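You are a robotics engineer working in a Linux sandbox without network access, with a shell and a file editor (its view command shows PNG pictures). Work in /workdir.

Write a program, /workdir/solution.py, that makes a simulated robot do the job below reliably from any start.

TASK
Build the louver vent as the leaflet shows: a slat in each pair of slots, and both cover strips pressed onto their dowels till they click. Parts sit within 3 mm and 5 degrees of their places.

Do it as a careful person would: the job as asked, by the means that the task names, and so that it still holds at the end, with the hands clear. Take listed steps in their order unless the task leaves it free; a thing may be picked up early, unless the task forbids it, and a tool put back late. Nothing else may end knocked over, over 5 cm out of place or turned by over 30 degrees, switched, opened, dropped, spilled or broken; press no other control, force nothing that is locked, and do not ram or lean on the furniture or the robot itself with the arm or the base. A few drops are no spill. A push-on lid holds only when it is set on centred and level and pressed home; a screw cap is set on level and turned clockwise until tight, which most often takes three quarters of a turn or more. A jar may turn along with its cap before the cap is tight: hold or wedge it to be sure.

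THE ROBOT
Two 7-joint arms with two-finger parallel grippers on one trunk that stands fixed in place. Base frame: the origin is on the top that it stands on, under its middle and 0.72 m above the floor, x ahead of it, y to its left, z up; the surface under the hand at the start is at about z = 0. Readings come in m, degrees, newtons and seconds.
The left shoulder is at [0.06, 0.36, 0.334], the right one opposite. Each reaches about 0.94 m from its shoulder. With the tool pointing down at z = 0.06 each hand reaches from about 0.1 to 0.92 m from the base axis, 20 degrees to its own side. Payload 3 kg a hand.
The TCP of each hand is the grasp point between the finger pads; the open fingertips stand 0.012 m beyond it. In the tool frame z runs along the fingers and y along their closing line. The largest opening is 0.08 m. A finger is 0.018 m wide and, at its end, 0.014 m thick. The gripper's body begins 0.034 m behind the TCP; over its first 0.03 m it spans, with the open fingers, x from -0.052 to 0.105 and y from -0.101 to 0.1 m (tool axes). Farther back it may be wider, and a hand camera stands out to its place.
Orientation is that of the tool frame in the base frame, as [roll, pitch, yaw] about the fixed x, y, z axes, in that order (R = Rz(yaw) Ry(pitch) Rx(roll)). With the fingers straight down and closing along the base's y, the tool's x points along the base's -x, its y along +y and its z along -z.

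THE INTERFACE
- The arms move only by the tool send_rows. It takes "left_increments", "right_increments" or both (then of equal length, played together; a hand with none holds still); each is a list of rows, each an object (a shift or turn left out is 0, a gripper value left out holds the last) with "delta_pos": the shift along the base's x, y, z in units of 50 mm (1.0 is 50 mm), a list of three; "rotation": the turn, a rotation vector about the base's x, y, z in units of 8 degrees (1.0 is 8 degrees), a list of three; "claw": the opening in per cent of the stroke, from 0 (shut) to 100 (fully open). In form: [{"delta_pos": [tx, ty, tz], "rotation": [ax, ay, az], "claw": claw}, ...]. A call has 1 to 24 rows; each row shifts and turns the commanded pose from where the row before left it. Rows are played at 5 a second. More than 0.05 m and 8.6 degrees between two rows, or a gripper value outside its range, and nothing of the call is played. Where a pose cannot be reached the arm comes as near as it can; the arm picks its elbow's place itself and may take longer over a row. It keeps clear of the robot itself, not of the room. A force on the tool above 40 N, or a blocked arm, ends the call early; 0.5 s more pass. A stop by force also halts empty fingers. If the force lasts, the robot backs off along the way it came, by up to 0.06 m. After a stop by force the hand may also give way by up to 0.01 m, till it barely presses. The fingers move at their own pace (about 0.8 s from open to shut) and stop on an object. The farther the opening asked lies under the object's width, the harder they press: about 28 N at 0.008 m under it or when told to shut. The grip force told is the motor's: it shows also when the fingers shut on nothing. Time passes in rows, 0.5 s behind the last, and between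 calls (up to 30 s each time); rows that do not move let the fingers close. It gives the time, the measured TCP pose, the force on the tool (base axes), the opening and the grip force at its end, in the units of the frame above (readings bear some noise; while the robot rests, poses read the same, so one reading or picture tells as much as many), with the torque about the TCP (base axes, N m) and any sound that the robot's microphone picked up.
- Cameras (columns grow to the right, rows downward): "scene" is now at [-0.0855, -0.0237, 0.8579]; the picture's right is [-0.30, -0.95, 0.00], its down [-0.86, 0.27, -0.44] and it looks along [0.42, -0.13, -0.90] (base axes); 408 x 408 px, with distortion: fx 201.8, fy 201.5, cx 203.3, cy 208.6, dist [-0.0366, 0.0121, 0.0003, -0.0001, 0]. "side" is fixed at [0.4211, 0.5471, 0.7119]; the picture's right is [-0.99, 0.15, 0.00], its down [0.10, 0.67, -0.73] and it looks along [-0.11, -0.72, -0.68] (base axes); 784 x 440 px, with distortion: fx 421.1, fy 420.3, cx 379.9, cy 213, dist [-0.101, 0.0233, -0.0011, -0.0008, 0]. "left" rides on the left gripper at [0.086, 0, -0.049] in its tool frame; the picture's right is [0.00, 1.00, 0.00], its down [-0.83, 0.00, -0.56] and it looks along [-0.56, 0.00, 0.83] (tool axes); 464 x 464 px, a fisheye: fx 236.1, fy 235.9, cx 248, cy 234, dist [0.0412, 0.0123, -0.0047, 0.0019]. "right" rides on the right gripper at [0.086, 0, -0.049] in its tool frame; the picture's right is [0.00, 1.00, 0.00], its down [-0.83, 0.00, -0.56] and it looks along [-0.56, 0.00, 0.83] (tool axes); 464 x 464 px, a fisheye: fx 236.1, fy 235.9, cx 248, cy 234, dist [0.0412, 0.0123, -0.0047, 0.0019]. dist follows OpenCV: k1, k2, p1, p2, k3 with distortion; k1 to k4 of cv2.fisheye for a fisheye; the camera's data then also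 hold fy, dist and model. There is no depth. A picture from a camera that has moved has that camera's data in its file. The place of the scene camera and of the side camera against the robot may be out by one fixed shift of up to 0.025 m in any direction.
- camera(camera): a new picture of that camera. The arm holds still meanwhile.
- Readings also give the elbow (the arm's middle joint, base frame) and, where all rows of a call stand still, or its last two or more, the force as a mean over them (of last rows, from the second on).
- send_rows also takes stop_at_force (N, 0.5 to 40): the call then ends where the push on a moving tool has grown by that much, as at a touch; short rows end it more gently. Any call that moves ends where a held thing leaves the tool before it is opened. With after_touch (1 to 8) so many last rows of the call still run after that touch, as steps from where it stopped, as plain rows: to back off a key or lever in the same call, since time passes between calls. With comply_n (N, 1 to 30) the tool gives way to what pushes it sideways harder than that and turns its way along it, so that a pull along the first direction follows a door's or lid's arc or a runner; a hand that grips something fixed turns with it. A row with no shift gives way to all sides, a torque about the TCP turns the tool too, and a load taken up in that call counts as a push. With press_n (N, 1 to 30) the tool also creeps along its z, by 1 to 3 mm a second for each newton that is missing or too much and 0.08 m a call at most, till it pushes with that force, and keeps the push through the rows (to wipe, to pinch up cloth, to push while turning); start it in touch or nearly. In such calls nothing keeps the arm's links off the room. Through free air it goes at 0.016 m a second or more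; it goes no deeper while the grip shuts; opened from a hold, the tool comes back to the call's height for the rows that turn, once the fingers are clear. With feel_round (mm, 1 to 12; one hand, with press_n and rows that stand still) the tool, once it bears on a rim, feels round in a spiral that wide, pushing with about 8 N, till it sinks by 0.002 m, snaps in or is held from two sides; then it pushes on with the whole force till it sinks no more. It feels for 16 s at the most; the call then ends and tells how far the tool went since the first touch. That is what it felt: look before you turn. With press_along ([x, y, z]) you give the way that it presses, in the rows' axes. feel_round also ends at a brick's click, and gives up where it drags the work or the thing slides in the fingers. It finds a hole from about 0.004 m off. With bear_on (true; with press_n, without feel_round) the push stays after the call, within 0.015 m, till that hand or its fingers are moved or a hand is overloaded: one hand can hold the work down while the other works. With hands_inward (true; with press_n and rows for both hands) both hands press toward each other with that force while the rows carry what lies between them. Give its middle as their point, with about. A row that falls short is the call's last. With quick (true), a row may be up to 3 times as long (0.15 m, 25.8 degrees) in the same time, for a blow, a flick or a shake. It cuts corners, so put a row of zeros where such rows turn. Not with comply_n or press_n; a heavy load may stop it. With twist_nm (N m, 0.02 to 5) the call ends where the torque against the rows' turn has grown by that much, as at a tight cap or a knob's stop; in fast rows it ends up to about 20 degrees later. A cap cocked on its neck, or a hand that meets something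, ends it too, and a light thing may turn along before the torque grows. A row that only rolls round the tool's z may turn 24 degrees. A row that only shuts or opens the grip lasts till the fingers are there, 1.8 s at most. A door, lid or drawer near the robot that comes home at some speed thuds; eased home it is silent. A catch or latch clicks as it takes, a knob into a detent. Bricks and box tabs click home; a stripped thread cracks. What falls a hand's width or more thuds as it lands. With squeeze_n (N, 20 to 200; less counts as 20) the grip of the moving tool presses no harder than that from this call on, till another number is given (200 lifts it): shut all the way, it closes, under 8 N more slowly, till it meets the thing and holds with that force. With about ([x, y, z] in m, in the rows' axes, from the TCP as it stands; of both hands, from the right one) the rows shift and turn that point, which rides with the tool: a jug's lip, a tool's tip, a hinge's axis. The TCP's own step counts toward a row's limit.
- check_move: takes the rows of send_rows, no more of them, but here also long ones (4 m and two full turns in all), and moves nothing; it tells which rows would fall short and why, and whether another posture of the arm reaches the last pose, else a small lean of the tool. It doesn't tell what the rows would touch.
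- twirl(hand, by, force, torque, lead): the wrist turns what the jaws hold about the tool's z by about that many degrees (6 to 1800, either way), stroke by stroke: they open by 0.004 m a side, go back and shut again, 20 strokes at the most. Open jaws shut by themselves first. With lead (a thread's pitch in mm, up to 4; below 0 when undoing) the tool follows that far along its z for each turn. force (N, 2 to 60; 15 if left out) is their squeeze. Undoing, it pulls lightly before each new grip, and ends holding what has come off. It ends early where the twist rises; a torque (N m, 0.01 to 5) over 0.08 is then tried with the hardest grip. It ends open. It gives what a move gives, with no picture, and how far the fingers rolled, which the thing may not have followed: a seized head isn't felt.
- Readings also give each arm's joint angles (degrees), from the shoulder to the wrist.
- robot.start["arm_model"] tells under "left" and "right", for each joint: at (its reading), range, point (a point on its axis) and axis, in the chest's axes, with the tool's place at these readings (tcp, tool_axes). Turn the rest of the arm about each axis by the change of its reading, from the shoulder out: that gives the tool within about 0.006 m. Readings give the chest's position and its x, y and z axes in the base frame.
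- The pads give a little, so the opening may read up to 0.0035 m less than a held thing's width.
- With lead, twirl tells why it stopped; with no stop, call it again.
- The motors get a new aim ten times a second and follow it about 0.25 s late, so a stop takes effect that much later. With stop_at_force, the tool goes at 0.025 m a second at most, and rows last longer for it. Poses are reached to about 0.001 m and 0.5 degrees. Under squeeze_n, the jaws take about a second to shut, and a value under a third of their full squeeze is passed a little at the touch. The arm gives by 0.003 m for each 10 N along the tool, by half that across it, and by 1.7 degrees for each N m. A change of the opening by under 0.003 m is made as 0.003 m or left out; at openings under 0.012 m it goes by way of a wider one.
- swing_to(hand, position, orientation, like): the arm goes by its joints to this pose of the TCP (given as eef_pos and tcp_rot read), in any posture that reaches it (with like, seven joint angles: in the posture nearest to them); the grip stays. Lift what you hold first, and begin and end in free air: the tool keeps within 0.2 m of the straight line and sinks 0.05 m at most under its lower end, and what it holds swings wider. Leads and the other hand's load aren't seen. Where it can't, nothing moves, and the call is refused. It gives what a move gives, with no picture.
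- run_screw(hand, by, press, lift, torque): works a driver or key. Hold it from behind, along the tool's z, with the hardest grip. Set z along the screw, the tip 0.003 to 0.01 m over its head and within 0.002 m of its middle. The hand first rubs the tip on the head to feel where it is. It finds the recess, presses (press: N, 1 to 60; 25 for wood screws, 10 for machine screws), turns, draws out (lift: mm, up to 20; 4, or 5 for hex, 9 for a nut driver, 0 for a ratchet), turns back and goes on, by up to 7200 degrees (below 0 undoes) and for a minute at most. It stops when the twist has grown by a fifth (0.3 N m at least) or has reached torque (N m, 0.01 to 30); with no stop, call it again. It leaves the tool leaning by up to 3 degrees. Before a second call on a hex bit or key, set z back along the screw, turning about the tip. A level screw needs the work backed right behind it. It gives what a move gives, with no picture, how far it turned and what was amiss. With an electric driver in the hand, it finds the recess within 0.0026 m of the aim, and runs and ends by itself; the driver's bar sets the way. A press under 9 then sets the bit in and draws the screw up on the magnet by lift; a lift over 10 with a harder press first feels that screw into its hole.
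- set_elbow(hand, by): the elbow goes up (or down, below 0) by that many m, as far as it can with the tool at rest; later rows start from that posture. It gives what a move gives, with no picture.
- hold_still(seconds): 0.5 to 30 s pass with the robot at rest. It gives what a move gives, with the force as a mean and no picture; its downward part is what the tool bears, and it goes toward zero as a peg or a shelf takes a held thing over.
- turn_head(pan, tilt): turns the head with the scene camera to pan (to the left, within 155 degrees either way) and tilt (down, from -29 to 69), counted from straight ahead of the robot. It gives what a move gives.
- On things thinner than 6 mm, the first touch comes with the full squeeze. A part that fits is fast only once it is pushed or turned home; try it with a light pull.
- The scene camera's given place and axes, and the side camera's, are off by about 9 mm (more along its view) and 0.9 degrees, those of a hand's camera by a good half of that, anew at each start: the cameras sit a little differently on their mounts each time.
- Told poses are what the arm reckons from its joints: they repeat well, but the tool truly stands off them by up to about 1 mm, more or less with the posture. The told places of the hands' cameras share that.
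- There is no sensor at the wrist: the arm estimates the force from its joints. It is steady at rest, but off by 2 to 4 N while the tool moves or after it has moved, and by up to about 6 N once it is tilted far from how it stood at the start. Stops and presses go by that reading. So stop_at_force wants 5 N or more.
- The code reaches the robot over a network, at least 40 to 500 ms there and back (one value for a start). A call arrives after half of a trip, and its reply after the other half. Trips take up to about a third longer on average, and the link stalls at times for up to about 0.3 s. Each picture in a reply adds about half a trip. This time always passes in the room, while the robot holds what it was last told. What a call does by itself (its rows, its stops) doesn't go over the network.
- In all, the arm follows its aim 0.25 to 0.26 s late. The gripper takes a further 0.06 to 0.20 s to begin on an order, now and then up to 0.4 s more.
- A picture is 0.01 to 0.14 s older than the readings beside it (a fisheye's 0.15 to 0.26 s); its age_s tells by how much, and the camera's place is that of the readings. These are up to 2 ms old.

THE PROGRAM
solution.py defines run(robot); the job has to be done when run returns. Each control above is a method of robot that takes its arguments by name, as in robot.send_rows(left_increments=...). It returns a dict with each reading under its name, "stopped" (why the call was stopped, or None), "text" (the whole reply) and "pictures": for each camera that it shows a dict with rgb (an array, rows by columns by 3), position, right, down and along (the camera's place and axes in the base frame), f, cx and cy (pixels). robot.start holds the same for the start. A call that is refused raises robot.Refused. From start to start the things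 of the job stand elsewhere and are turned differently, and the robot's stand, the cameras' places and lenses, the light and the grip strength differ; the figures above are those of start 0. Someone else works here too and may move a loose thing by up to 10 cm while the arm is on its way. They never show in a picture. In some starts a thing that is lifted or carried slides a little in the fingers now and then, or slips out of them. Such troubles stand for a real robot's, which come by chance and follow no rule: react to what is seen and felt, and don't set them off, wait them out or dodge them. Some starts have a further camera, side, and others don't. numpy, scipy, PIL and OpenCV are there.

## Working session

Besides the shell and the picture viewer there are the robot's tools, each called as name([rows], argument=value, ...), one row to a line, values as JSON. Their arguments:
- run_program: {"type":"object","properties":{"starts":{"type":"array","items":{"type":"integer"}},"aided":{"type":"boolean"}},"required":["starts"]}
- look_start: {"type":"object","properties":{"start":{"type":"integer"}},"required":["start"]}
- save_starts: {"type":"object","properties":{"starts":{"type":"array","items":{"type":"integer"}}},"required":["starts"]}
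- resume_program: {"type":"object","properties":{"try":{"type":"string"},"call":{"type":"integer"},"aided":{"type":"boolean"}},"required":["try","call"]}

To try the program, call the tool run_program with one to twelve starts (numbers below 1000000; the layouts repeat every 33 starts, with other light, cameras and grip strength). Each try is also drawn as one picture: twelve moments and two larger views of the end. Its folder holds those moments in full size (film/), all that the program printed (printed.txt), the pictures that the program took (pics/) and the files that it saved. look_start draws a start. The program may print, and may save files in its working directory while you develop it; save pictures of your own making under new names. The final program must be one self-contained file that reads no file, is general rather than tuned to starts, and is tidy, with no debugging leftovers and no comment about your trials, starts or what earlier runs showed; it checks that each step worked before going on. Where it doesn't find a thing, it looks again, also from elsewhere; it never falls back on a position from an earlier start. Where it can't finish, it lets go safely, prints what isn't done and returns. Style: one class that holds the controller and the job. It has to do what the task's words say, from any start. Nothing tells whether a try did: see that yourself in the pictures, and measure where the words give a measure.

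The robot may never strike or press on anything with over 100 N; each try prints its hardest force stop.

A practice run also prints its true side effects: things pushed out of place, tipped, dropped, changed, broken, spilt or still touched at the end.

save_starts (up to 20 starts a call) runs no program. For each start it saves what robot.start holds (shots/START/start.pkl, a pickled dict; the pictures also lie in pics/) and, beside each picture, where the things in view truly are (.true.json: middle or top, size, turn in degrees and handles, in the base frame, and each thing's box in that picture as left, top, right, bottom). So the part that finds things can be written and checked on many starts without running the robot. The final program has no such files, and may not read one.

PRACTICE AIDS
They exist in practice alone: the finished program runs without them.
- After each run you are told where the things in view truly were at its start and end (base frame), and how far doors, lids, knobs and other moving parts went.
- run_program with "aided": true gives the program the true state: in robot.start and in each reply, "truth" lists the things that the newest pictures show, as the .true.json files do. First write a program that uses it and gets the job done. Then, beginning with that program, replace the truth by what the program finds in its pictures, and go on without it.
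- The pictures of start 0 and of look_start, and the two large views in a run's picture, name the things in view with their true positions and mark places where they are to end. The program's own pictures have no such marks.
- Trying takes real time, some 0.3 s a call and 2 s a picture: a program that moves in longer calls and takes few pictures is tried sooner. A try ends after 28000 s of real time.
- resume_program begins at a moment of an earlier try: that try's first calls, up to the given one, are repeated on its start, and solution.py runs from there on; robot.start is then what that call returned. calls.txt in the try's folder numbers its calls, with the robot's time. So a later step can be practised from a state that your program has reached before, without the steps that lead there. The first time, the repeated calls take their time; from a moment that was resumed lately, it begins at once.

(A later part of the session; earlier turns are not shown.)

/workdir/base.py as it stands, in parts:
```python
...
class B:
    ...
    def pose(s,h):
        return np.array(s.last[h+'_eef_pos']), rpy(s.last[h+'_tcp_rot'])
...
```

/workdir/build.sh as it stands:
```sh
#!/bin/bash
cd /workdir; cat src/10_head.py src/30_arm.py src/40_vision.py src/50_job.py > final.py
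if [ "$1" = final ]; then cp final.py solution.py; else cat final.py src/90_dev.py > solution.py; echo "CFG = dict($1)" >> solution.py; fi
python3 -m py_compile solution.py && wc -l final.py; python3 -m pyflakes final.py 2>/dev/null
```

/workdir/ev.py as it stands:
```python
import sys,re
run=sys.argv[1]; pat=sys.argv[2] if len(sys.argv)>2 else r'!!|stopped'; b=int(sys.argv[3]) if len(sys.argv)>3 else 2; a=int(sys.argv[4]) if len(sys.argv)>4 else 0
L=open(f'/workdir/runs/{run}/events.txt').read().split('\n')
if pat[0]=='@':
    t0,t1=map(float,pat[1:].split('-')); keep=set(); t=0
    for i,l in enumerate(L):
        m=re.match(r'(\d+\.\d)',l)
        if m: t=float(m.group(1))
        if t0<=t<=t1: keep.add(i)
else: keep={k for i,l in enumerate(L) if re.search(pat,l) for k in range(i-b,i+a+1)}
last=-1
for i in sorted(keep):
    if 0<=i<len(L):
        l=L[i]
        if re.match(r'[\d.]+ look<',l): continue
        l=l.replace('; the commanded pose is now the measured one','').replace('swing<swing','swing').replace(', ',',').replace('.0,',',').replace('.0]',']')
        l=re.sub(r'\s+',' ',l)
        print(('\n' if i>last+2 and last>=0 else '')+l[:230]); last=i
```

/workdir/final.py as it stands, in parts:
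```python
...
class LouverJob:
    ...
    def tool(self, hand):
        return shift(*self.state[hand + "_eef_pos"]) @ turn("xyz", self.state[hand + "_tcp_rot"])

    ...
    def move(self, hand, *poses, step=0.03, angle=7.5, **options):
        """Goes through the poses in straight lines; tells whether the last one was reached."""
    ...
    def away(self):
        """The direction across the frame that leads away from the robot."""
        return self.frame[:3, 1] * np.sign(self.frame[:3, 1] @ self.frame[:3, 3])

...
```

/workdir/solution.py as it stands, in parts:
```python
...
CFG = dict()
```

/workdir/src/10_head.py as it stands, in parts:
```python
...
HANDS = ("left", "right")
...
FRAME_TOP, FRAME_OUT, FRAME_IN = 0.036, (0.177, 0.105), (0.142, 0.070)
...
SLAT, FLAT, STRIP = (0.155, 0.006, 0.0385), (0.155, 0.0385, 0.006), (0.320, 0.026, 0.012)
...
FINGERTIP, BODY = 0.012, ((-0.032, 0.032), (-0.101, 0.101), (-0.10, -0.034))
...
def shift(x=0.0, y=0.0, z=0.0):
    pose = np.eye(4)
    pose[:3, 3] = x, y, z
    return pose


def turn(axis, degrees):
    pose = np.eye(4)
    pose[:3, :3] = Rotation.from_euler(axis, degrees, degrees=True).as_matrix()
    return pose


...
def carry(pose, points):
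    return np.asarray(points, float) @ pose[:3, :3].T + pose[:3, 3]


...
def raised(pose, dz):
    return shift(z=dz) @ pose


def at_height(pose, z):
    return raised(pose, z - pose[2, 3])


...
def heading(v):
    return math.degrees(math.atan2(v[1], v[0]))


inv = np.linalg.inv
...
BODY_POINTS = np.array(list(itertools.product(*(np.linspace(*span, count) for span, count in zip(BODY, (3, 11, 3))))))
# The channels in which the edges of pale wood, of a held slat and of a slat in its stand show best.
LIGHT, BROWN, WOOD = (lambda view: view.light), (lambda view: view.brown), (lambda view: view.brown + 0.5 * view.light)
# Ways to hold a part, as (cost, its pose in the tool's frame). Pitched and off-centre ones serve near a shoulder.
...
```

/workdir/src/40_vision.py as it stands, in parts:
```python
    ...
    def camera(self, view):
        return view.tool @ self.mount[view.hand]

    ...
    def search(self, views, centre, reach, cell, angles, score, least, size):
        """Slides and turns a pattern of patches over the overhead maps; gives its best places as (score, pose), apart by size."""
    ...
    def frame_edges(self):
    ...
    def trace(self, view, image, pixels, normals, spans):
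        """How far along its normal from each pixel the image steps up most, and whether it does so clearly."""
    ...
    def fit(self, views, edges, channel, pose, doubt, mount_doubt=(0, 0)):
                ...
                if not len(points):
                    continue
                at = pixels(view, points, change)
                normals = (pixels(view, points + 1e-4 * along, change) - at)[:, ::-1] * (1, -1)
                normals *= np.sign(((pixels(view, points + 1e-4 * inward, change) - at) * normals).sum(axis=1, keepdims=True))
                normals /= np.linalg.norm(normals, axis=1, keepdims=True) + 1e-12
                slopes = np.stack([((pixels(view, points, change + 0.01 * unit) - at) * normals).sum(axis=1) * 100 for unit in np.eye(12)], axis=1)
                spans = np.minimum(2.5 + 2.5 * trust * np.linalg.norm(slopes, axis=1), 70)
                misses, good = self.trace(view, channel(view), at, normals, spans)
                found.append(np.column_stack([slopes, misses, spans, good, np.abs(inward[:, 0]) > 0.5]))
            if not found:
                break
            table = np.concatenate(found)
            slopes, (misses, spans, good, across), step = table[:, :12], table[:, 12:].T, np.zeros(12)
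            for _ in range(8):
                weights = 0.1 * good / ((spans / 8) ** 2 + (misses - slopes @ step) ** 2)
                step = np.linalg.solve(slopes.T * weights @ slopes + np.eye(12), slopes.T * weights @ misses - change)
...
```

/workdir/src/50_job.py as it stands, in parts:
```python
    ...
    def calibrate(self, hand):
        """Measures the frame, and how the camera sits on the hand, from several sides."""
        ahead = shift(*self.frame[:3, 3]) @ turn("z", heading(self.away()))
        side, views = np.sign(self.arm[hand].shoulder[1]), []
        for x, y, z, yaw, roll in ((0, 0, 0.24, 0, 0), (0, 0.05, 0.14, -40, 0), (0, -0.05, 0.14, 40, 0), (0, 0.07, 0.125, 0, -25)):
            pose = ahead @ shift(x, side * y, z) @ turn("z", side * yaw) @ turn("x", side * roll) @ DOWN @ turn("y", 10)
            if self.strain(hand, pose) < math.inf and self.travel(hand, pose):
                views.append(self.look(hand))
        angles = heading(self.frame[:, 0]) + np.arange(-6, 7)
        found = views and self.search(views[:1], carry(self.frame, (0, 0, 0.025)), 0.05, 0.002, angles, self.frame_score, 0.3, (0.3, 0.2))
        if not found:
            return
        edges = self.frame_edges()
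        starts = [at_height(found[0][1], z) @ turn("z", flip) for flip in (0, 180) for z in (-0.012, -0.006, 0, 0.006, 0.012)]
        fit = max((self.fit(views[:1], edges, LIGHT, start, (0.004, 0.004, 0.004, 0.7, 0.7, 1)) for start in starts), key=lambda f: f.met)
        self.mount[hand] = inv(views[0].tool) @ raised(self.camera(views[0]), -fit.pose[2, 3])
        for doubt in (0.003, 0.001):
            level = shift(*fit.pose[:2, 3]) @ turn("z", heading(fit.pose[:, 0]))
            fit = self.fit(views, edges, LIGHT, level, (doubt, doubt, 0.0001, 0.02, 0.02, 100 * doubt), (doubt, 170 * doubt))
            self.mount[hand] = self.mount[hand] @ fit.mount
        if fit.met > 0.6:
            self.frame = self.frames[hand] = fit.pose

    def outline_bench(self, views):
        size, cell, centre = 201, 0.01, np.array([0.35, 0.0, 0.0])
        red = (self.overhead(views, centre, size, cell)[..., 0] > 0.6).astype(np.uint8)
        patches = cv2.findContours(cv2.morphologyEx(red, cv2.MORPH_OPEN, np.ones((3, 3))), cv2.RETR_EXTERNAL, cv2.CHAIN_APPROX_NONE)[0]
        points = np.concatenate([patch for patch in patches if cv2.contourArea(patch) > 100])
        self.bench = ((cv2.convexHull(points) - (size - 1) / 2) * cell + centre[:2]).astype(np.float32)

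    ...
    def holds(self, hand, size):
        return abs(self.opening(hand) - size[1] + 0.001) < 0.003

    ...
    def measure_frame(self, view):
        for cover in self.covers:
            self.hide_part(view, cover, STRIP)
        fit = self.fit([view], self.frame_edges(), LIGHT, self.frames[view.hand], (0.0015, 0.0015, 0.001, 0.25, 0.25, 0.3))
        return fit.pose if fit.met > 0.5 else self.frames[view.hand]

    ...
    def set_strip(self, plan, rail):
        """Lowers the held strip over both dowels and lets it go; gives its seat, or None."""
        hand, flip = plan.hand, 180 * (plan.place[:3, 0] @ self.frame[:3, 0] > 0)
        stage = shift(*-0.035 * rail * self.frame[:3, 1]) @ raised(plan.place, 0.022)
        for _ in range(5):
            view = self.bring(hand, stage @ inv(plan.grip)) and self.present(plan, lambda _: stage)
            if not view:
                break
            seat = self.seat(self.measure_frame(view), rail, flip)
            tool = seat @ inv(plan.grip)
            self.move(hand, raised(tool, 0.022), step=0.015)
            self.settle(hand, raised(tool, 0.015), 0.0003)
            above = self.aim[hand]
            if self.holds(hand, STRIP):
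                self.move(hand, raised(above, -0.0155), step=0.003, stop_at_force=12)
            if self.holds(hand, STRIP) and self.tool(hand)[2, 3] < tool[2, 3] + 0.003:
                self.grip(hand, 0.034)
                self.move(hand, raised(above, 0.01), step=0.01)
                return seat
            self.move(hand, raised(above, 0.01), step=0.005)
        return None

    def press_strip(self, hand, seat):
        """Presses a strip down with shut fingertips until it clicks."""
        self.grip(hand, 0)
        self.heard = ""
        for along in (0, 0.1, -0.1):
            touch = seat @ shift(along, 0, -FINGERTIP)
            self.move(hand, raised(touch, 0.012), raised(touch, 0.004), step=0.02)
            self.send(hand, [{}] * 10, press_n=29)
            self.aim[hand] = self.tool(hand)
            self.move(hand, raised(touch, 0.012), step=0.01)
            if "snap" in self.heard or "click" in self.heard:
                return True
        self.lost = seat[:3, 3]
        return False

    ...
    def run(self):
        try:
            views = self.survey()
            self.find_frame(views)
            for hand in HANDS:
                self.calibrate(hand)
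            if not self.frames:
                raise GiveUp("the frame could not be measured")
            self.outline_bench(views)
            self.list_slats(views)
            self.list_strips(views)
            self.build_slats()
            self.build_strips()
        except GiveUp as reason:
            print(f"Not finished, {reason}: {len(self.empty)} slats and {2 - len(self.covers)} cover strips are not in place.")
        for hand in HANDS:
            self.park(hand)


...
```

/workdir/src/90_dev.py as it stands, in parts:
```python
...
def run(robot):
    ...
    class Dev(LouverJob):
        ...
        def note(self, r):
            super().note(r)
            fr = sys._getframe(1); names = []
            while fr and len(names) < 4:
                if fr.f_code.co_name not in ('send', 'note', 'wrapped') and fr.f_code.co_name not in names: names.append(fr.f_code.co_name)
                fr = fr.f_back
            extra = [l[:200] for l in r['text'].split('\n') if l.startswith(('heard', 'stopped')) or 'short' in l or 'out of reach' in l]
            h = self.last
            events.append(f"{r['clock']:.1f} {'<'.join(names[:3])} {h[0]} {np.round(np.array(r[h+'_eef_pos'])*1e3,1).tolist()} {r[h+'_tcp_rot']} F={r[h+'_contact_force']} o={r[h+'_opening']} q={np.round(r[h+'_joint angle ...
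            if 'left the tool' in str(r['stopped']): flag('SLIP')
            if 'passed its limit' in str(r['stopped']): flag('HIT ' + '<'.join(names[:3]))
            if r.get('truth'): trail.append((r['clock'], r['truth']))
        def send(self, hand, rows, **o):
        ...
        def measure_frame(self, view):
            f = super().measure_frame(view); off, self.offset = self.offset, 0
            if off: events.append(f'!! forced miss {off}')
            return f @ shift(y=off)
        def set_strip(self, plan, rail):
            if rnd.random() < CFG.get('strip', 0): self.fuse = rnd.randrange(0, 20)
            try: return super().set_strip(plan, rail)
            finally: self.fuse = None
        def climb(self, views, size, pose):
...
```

```bash
cd /workdir && python3 - <<'E'
import re
def sub(f,a,b,n=1):
    s=open(f).read(); assert s.count(a)>=1,(f,a); open(f,'w').write(s.replace(a,b) if n==0 else s.replace(a,b,n))
J='src/50_job.py'
s=open(J).read()
a=s.index('        angles = heading(self.frame[:, 0]) + np.arange(-6, 7)'); b=s.index('    def outline_bench')
s=s[:a]+'''        angles, mount = heading(self.frame[:, 0]) + np.arange(-6, 7), self.mount[hand]
        found = views and self.search(views[:1], carry(self.frame, (0, 0, 0.025)), 0.05, 0.002, angles, self.frame_score, 0.3, (0.3, 0.2))
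        if found:
            fit = max((self.align(views, mount, at_height(found[0][1], 0) @ turn("z", flip)) for flip in (0, 180)), key=lambda f: f.met)
            self.mount[hand] = fit.mount if fit.met > 0.72 else mount
            if fit.met > 0.72:
                self.frame = self.frames[hand] = fit.pose

    def align(self, views, mount, place):
        """Fits the frame from a rough place, and the camera's mount along with it."""
        hand, edges = views[0].hand, self.frame_edges()
        self.mount[hand] = mount
        sight = carry(place, (0, 0, FRAME_TOP)) - self.camera(views[0])[:3, 3]
        starts = [shift(*(0.004 * self.away() - depth * sight / sight[2])) @ place for depth in np.arange(-0.02, 0.031, 0.005)]
        fit = max((self.fit(views[:1], edges, PALE, start, (0.004, 0.004, 0.004, 0.7, 0.7, 1)) for start in starts), key=lambda f: f.met)
        self.mount[hand] = inv(views[0].tool) @ raised(self.camera(views[0]), -fit.pose[2, 3])
        for doubt in (0.003, 0.001):
            level = shift(*fit.pose[:2, 3]) @ turn("z", heading(fit.pose[:, 0]))
            fit = self.fit(views, edges, PALE, level, (doubt, doubt, 0.0001, 0.02, 0.02, 100 * doubt), (doubt, 170 * doubt))
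            fit.mount = self.mount[hand] = self.mount[hand] @ fit.mount
        return fit

'''+s[b:]
open(J,'w').write(s)
sub(J,'''            pose = ahead @ shift(x, side * y, z) @ turn("z", side * yaw)''','''            pose = ahead @ shift(x, side * y, z) @ turn("z", side * yaw + self.chance.uniform(-5, 5))''')
sub(J,'self.frame_edges(), LIGHT, self.frames','self.frame_edges(), PALE, self.frames')
sub(J,'''            for hand in HANDS:
                self.calibrate(hand)''','''            for hand in HANDS * 3:
                if hand not in self.frames:
                    self.calibrate(hand)''')
sub(J,'''            if fit.met > 0.6:
                return shift(*fit.pose[:2, 3], STRIP[2])''','''            if fit.met > 0.45:
                return shift(*fit.pose[:2, 3], STRIP[2])''')
sub(J,'shift(*-0.035 * rail','shift(*-0.052 * rail')
sub(J,'''            touch = seat @ shift(along, 0, -FINGERTIP)
            self.move(hand, raised(touch, 0.012), raised(touch, 0.004), step=0.02)
            self.send(hand, [{}] * 10, press_n=29)
            self.aim[hand] = self.tool(hand)
            self.move(hand, raised(touch, 0.012), step=0.01)
''','''            touch = seat @ shift(along, 0, -FINGERTIP)
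            self.move(hand, raised(touch, 0.015), raised(touch, 0.003), step=0.02)
            self.move(hand, raised(touch, -0.015), step=0.001, stop_at_force=30)
            self.move(hand, raised(touch, 0.015), step=0.01)
''')
sub(J,'''            if self.holds(hand, STRIP) and self.tool(hand)[2, 3] < tool[2, 3] + 0.003:
''','''            for _ in range(2):
                if self.holds(hand, STRIP) and self.tool(hand)[2, 3] > tool[2, 3] + 0.003:
                    self.send(hand, [{}] * 5, press_n=8, press_along=[0, 0, -1], feel_round=3)
                    self.aim[hand] = self.tool(hand)
            if self.holds(hand, STRIP) and self.tool(hand)[2, 3] < tool[2, 3] + 0.003:
''')
sub('src/10_head.py','''# The channels in which the edges of pale wood, of a held slat and of a slat in its stand show best.
LIGHT, BROWN, WOOD = (lambda view: view.light), (lambda view: view.brown), (lambda view: view.brown + 0.5 * view.light)''','''# Blends of (brown, light) in which the edges of a strip, the frame, a held slat and a slat in its stand show best.
LIGHT, PALE, BROWN, WOOD = (0, 1), (-1, 1), (1, 0), (1, 0.5)''')
sub('src/40_vision.py','self.trace(view, channel(view), at','self.trace(view, channel[0] * view.brown + channel[1] * view.light, at')
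D='src/90_dev.py'
sub(D,'''            if rnd.random() < CFG.get('strip', 0): self.fuse = rnd.randrange(0, 20)
''','''            if rnd.random() < CFG.get('strip', 0): self.fuse = rnd.randrange(0, 20)
            if CFG.get('smiss'): a = rnd.uniform(0, 6.28); self.offset = shift(0.002 * math.cos(a), 0.002 * math.sin(a)) @ turn('z', rnd.uniform(-.5, .5))
''')
sub(D,'''            if off: events.append(f'!! forced miss {off}')
            return f @ shift(y=off)''','''            if np.ndim(off) == 0: off = shift(y=off)
            if np.abs(off - np.eye(4)).max() > 0: events.append(f'!! forced miss {off[:2, 3] * 1e3} {heading(off[:, 0]):.2f}')
            return f @ off''')
sub(D,"if l.startswith(('heard', 'stopped')) or","if l.startswith(('heard', 'stopped')) or 'felt' in l or 'first touch' in l or")
E
./build.sh 'skip=1,smiss=1'
```

```text
1142 final.py
```

run_program(starts=[10,9,30], aided=true)

```text
start 10: the program ran to its end; ended at 2045 s after 735 calls; force stops 0; side effects: none; picture: runs/019_start10/film.png
truly, at the start (base frame, m): louver slat middle [0.446, 0.251, 0.031], turned -74.0 degrees; louver slat middle [0.456, 0.213, 0.031], turned -74.0 degrees; louver slat middle [0.467, 0.174, 0.031], turned -74.0 degrees; louver slat middle [0.478, 0.136, 0.031], turned -74.0 degrees; louver slat middle [0.505, -0.435, 0.031], turned -115.0 degrees; louver slat middle [0.489, -0.471, 0.031], turned -115.0 degrees; louver slat middle [0.472, -0.508, 0.031], turned -115.0 degrees; louver slat middle [0.455, -0.544, 0.031], turned -115.0 degrees; louver slat middle [0.438, -0.58, 0.031], turned -115.0 degrees; cover strip middle [0.112, -0.136, 0.006], turned -77.0 degrees; cover strip middle [0.223, -0.091, 0.006], turned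 -86.0 degrees; leaflet middle [0.651, -0.129, 0.133], turned -94.0 degrees; louver frame middle [0.395, -0.13, 0.023], turned -90.0 degrees; slat stand middle [0.462, 0.194, 0.012], turned 16.0 degrees; slat stand middle [0.472, -0.508, 0.012], turned -25.0 degrees
truly, at the end (base frame, m): louver slat middle [0.446, 0.251, 0.031], turned -74.0 degrees; louver slat middle [0.456, 0.213, 0.031], turned -74.0 degrees; louver slat middle [0.467, 0.174, 0.031], turned -74.0 degrees; louver slat middle [0.478, 0.136, 0.031], turned -74.0 degrees; louver slat middle [0.505, -0.435, 0.031], turned -115.0 degrees; louver slat middle [0.489, -0.471, 0.031], turned -115.0 degrees; louver slat middle [0.472, -0.508, 0.031], turned -115.0 degrees; louver slat middle [0.455, -0.544, 0.031], turned -115.0 degrees; louver slat middle [0.438, -0.58, 0.031], turned -115.0 degrees; cover strip middle [0.115, -0.135, 0.006], turned -78.0 degrees; cover strip middle [0.479, -0.131, 0.043], turned -90.0 degrees
Not finished, a cover strip would not go on: 0 slats and 2 cover strips are not in place.
empty [] covers 0 forced 0 98s press_strip x; 120s stray#15 none

start 9: the program ran to its end; ended at 1927 s after 757 calls; force stops 0; side effects: none; picture: runs/019_start9/film.png
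truly, at the start (base frame, m): louver slat middle [0.335, 0.276, 0.031], turned -103.0 degrees; louver slat middle [0.327, 0.237, 0.031], turned -103.0 degrees; louver slat middle [0.318, 0.198, 0.031], turned -103.0 degrees; louver slat middle [0.309, 0.159, 0.031], turned -103.0 degrees; louver slat middle [0.344, -0.431, 0.031], turned -75.0 degrees; louver slat middle [0.354, -0.47, 0.031], turned -75.0 degrees; louver slat middle [0.364, -0.508, 0.031], turned -75.0 degrees; louver slat middle [0.374, -0.547, 0.031], turned -75.0 degrees; louver slat middle [0.384, -0.586, 0.031], turned -75.0 degrees; cover strip middle [0.113, -0.142, 0.006], turned 96.0 degrees; cover strip middle [0.265, -0.199, 0.006], turned -95.0 degrees; leaflet middle [0.714, -0.11, 0.133], turned -92.0 degrees; slat stand middle [0.364, -0.508, 0.012], turned 15.0 degrees; louver frame middle [0.445, -0.13, 0.023], turned -90.0 degrees
truly, at the end (base frame, m): louver slat middle [0.335, 0.276, 0.031], turned -103.0 degrees; louver slat middle [0.327, 0.237, 0.031], turned -103.0 degrees; louver slat middle [0.318, 0.198, 0.031], turned -103.0 degrees; louver slat middle [0.309, 0.159, 0.031], turned -103.0 degrees; louver slat middle [0.344, -0.431, 0.031], turned -75.0 degrees; louver slat middle [0.354, -0.47, 0.031], turned -75.0 degrees; louver slat middle [0.364, -0.508, 0.031], turned -75.0 degrees; louver slat middle [0.374, -0.547, 0.031], turned -75.0 degrees; louver slat middle [0.384, -0.586, 0.031], turned -75.0 degrees; cover strip middle [0.127, -0.139, 0.006], turned 99.0 degrees; cover strip middle [0.527, -0.131, 0.043], turned -90.0 degrees
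Not finished, a cover strip would not go on: 0 slats and 2 cover strips are not in place.
empty [] covers 0 forced 0 100s press_strip x; 118s stray#15 none

start 30: the program ran to its end; ended at 2006 s after 745 calls; force stops 1, the hardest at 63 N; side effects: none; picture: runs/019_start30/film.png
truly, at the start (base frame, m): louver slat middle [0.449, 0.374, 0.031], turned -73.0 degrees; louver slat middle [0.461, 0.336, 0.031], turned -73.0 degrees; louver slat middle [0.472, 0.297, 0.031], turned -73.0 degrees; louver slat middle [0.484, 0.259, 0.031], turned -73.0 degrees; louver slat middle [0.514, -0.312, 0.031], turned -55.0 degrees; louver slat middle [0.537, -0.345, 0.031], turned -55.0 degrees; louver slat middle [0.56, -0.378, 0.031], turned -55.0 degrees; louver slat middle [0.583, -0.41, 0.031], turned -55.0 degrees; louver slat middle [0.607, -0.443, 0.031], turned -55.0 degrees; cover strip middle [0.119, -0.099, 0.006], turned -99.0 degrees; cover strip middle [0.242, -0.021, 0.006], turned 94.0 degrees; leaflet middle [0.686, 0.035, 0.133], turned -89.0 degrees; slat stand middle [0.56, -0.378, 0.012], turned 35.0 degrees; slat stand middle [0.466, 0.317, 0.012], turned 17.0 degrees; spring clamp middle [0.751, 0.436, 0.012], turned -98.0 degrees; louver frame middle [0.445, -0.03, 0.023], turned -90.0 degrees
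truly, at the end (base frame, m): louver slat middle [0.449, 0.374, 0.031], turned -73.0 degrees; louver slat middle [0.461, 0.336, 0.031], turned -73.0 degrees; louver slat middle [0.472, 0.297, 0.031], turned -73.0 degrees; louver slat middle [0.484, 0.259, 0.031], turned -73.0 degrees; louver slat middle [0.514, -0.312, 0.031], turned -55.0 degrees; louver slat middle [0.537, -0.345, 0.031], turned -55.0 degrees; louver slat middle [0.56, -0.378, 0.031], turned -55.0 degrees; louver slat middle [0.583, -0.41, 0.031], turned -55.0 degrees; louver slat middle [0.607, -0.443, 0.031], turned -55.0 degrees; cover strip middle [0.205, -0.158, 0.006], turned 77.0 degrees; cover strip middle [0.528, -0.031, 0.043], turned 90.0 degrees
Not finished, a cover strip would not go on: 0 slats and 2 cover strips are not in place.
empty [] covers 0 forced 0 96s press_strip x; 116s stray#15 none; 396s HIT swing<travel<bring; 396s swing failed left [ 0.176 -0.148  0.125]; 396s travel x; 401s SLIP; 401s swing failed left [ 0.21  -0.155  0.22 ]; 401s travel x
```

```bash
cd /workdir; for s in 10 9; do python3 ev.py 019_start$s '@70-100' | grep -v 'settle' | cut -c1-330; echo; done; python3 ev.py 019_start30 'HIT' 6 1 | cut -c1-200
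```

```text
73.3 set_strip<build_strips<run l [477.7,-80.8,52.1] [-180,-9.5,90.3] F=[0.2,-0.5,1.5] o=0.0252 q=[50,37,-2,108,-7,42,-36] ['the left tool went since the first touch: [-0.0024,-0.0008,-0.0068]','stopped in row 5 (left hand): it sa
74.7 grip<set_strip<build_strips l [477.7,-80.9,51.9] [-180,-9.5,90.3] F=[0.4,-0.4,0.6] o=0.0342 q=[50,38,-2,108,-7,42,-36] 
76.0 move<set_strip<build_strips l [480.5,-78.9,76] [179.8,-9.8,89.9] F=[-0.2,-0.7,0.9] o=0.0342 q=[50,35,-2,108,-8,45,-37] 
77.3 grip<press_strip<build_strips l [480.5,-78.9,76] [179.8,-9.9,89.9] F=[-0.4,-0.7,0.9] o=0.0 q=[50,35,-2,108,-8,45,-37] 
78.7 move<press_strip<build_strips l [480.1,-129.1,63.4] [-180,0,89.3] F=[-0.2,-0.8,0.6] o=0.0 q=[47,39,2,105,-2,37,-40] 
82.6 move<press_strip<build_strips l [480.5,-129.1,62] [-179.9,0,89.3] F=[-0.3,0.2,2] o=0.0 q=[47,39,3,105,-3,37,-40] ["stopped in row 16 (left hand): the force on the tool changed by as much as was asked; the commanded pose now l
83.7 move<press_strip<build_strips l [479.2,-128.6,74.9] [-179.9,0.5,89.9] F=[0.1,-0.3,-1.6] o=0.0 q=[46,37,3,106,-2,37,-40] 
85.5 move<press_strip<build_strips l [480.2,-28.9,62.9] [-179.9,0.5,89.9] F=[-0.2,-0.7,-0.6] o=0.0 q=[40,30,3,122,-2,28,-46] 
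89.3 move<press_strip<build_strips l [480.9,-29.5,62] [-179.9,0.4,89.9] F=[0.1,-1.1,2] o=0.0 q=[40,30,3,122,-2,28,-46] ["stopped in row 15 (left hand): the force on the tool changed by as much as was asked; the commanded pose now 
90.3 move<press_strip<build_strips l [480.1,-28.3,73.4] [179.6,0,89.3] F=[-0.3,-1.9,-1.5] o=0.0 q=[40,28,3,122,-3,29,-46] 
93.2 move<press_strip<build_strips l [478,-228.9,62.1] [179.6,0,89.3] F=[1.1,-0.3,2.6] o=0.0 q=[51,51,5,82,-5,47,-33] 
97.1 move<press_strip<build_strips l [478.4,-229.2,62.1] [179.8,-0.2,89.3] F=[1.5,0.2,1.8] o=0.0 q=[51,51,5,82,-5,47,-33] ["stopped in row 16 (left hand): the force on the tool changed by as much as was asked; the commanded pose n
98.1 move<press_strip<build_strips l [479,-228.4,74.5] [-180,0.4,89.8] F=[0,0,-0.3] o=0.0 q=[50,49,5,83,-5,48,-33] 
!! press_strip x
99.8 move<withdraw<travel l [394.3,-227.4,124] [179.8,0.4,89.8] F=[1.1,-0.4,0.2] o=0.0 q=[54,37,7,98,-6,45,-26] 

75.1 set_strip<build_strips<run l [526.5,-80.6,49.6] [-180,-0.7,90] F=[-1.4,0.6,0.2] o=0.0252 q=[45,40,-2,105,1,36,-47] ['the left tool went since the first touch: [-0.0033,-0.0015,-0.0102]','stopped in row 5 (left hand): it sank 
76.5 grip<set_strip<build_strips l [526.4,-80.6,49.6] [-179.9,-0.7,89.9] F=[-2,0.4,-1.2] o=0.0342 q=[45,40,-2,105,1,36,-47] 
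77.7 move<set_strip<build_strips l [529.5,-79.5,74.4] [-179.8,0.3,89.5] F=[-0.4,1.3,-0.7] o=0.0342 q=[44,37,-1,106,1,37,-48] 
78.9 grip<press_strip<build_strips l [529.6,-79.5,74.5] [-179.8,0.3,89.5] F=[-0.4,1.1,-0.5] o=0.0 q=[44,37,-1,106,1,37,-48] 
80.2 move<press_strip<build_strips l [529.3,-129.3,62.7] [-179.8,0.3,89.5] F=[-0.8,-0.1,-0.1] o=0.0 q=[46,43,0,96,1,41,-45] 
84.6 move<press_strip<build_strips l [530.4,-129.7,61.3] [-179.9,0.1,89.5] F=[-0.2,1.2,1.6] o=0.0 q=[46,44,0,96,0,41,-44] ["stopped in row 19 (left hand): the force on the tool changed by as much as was asked; the commanded pose n
85.5 move<press_strip<build_strips l [528.5,-128.1,74] [-179.9,0.2,89.5] F=[-0.8,0.3,-0.4] o=0.0 q=[46,42,0,97,0,41,-44] 
87.5 move<press_strip<build_strips l [529.3,-27.9,63.1] [-179.9,0.2,89.5] F=[0.8,0.6,-1.5] o=0.0 q=[39,34,0,114,0,32,-51] 
91.0 move<press_strip<build_strips l [530.3,-28.4,61.6] [-179.9,0.2,89.5] F=[-1.2,0.5,0.4] o=0.0 q=[39,34,0,113,0,32,-51] ["stopped in row 14 (left hand): the force on the tool changed by as much as was asked; the commanded pose n
91.9 move<press_strip<build_strips l [529.3,-28.2,73.2] [-179.9,0.2,89.5] F=[-1.4,-0.4,-3.7] o=0.0 q=[39,33,0,114,0,33,-51] 
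94.7 move<press_strip<build_strips l [527.3,-228.7,61.9] [-179.8,0,89.5] F=[0.2,0.4,-1.2] o=0.0 q=[50,57,2,71,-2,53,-38] 
98.5 move<press_strip<build_strips l [528,-229.4,61.5] [-179.9,-0.3,89.5] F=[-2.8,1.3,-1.1] o=0.0 q=[50,57,2,70,-3,53,-38] ["stopped in row 17 (left hand): the force on the tool changed by as much as was asked; the commanded pose 
99.5 move<press_strip<build_strips l [527.9,-228.7,74.3] [-179.8,0.3,89.5] F=[-1,2.5,-1.9] o=0.0 q=[50,56,3,71,-2,53,-38] 
!! press_strip x

381.5 set_strip<build_strips<run l [532.4,16.3,61.5] [-179.9,0.3,90.1] F=[0.8,-0.3,7.2] o=0.0251 q=[22,32,14,119,-14,30,-45] ['the left tool went since the first touch: [0.0004,-0.0031,0.0001]']
382.8 move<set_strip<build_strips l [524.9,20.4,73.4] [-179.4,0.2,90.9] F=[-0.7,-3.4,-0.2] o=0.0251 q=[21,30,14,121,-13,31,-44] 
384.2 move<withdraw<bring l [443,19.6,102] [-179.4,0.2,90.9] F=[-2,-1.6,-0.5] o=0.0251 q=[22,18,18,135,-11,28,-40] 
389.3 move<bring<give_up_part l [138.7,-133.9,102.1] [-179.9,0,-113.7] F=[0.3,-0.5,-0.6] o=0.0251 q=[138,28,-53,135,41,35,118] ["left hand out of reach,approached as far as the arm can: row 22 (row 22
390.0 move<withdraw<travel l [138.8,-134,108] [-180,0,-113.8] F=[1,-1.1,-1] o=0.0251 q=[140,28,-55,135,42,36,118] ["left hand out of reach,approached as far as the arm can: row 1 (row 1: the arm would
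395.5 swing<travel<bring l [186.3,-125.4,89.3] [179,-1.1,36.9] F=[9.9,-7.6,-2] o=0.0559 q=[99,20,-22,137,13,25,-77] ['stopped (left hand): the force on the tool passed its limit at 63 N (the readings 
!! HIT swing<travel<bring
!! swing failed left [ 0.176 -0.148 0.125]
```

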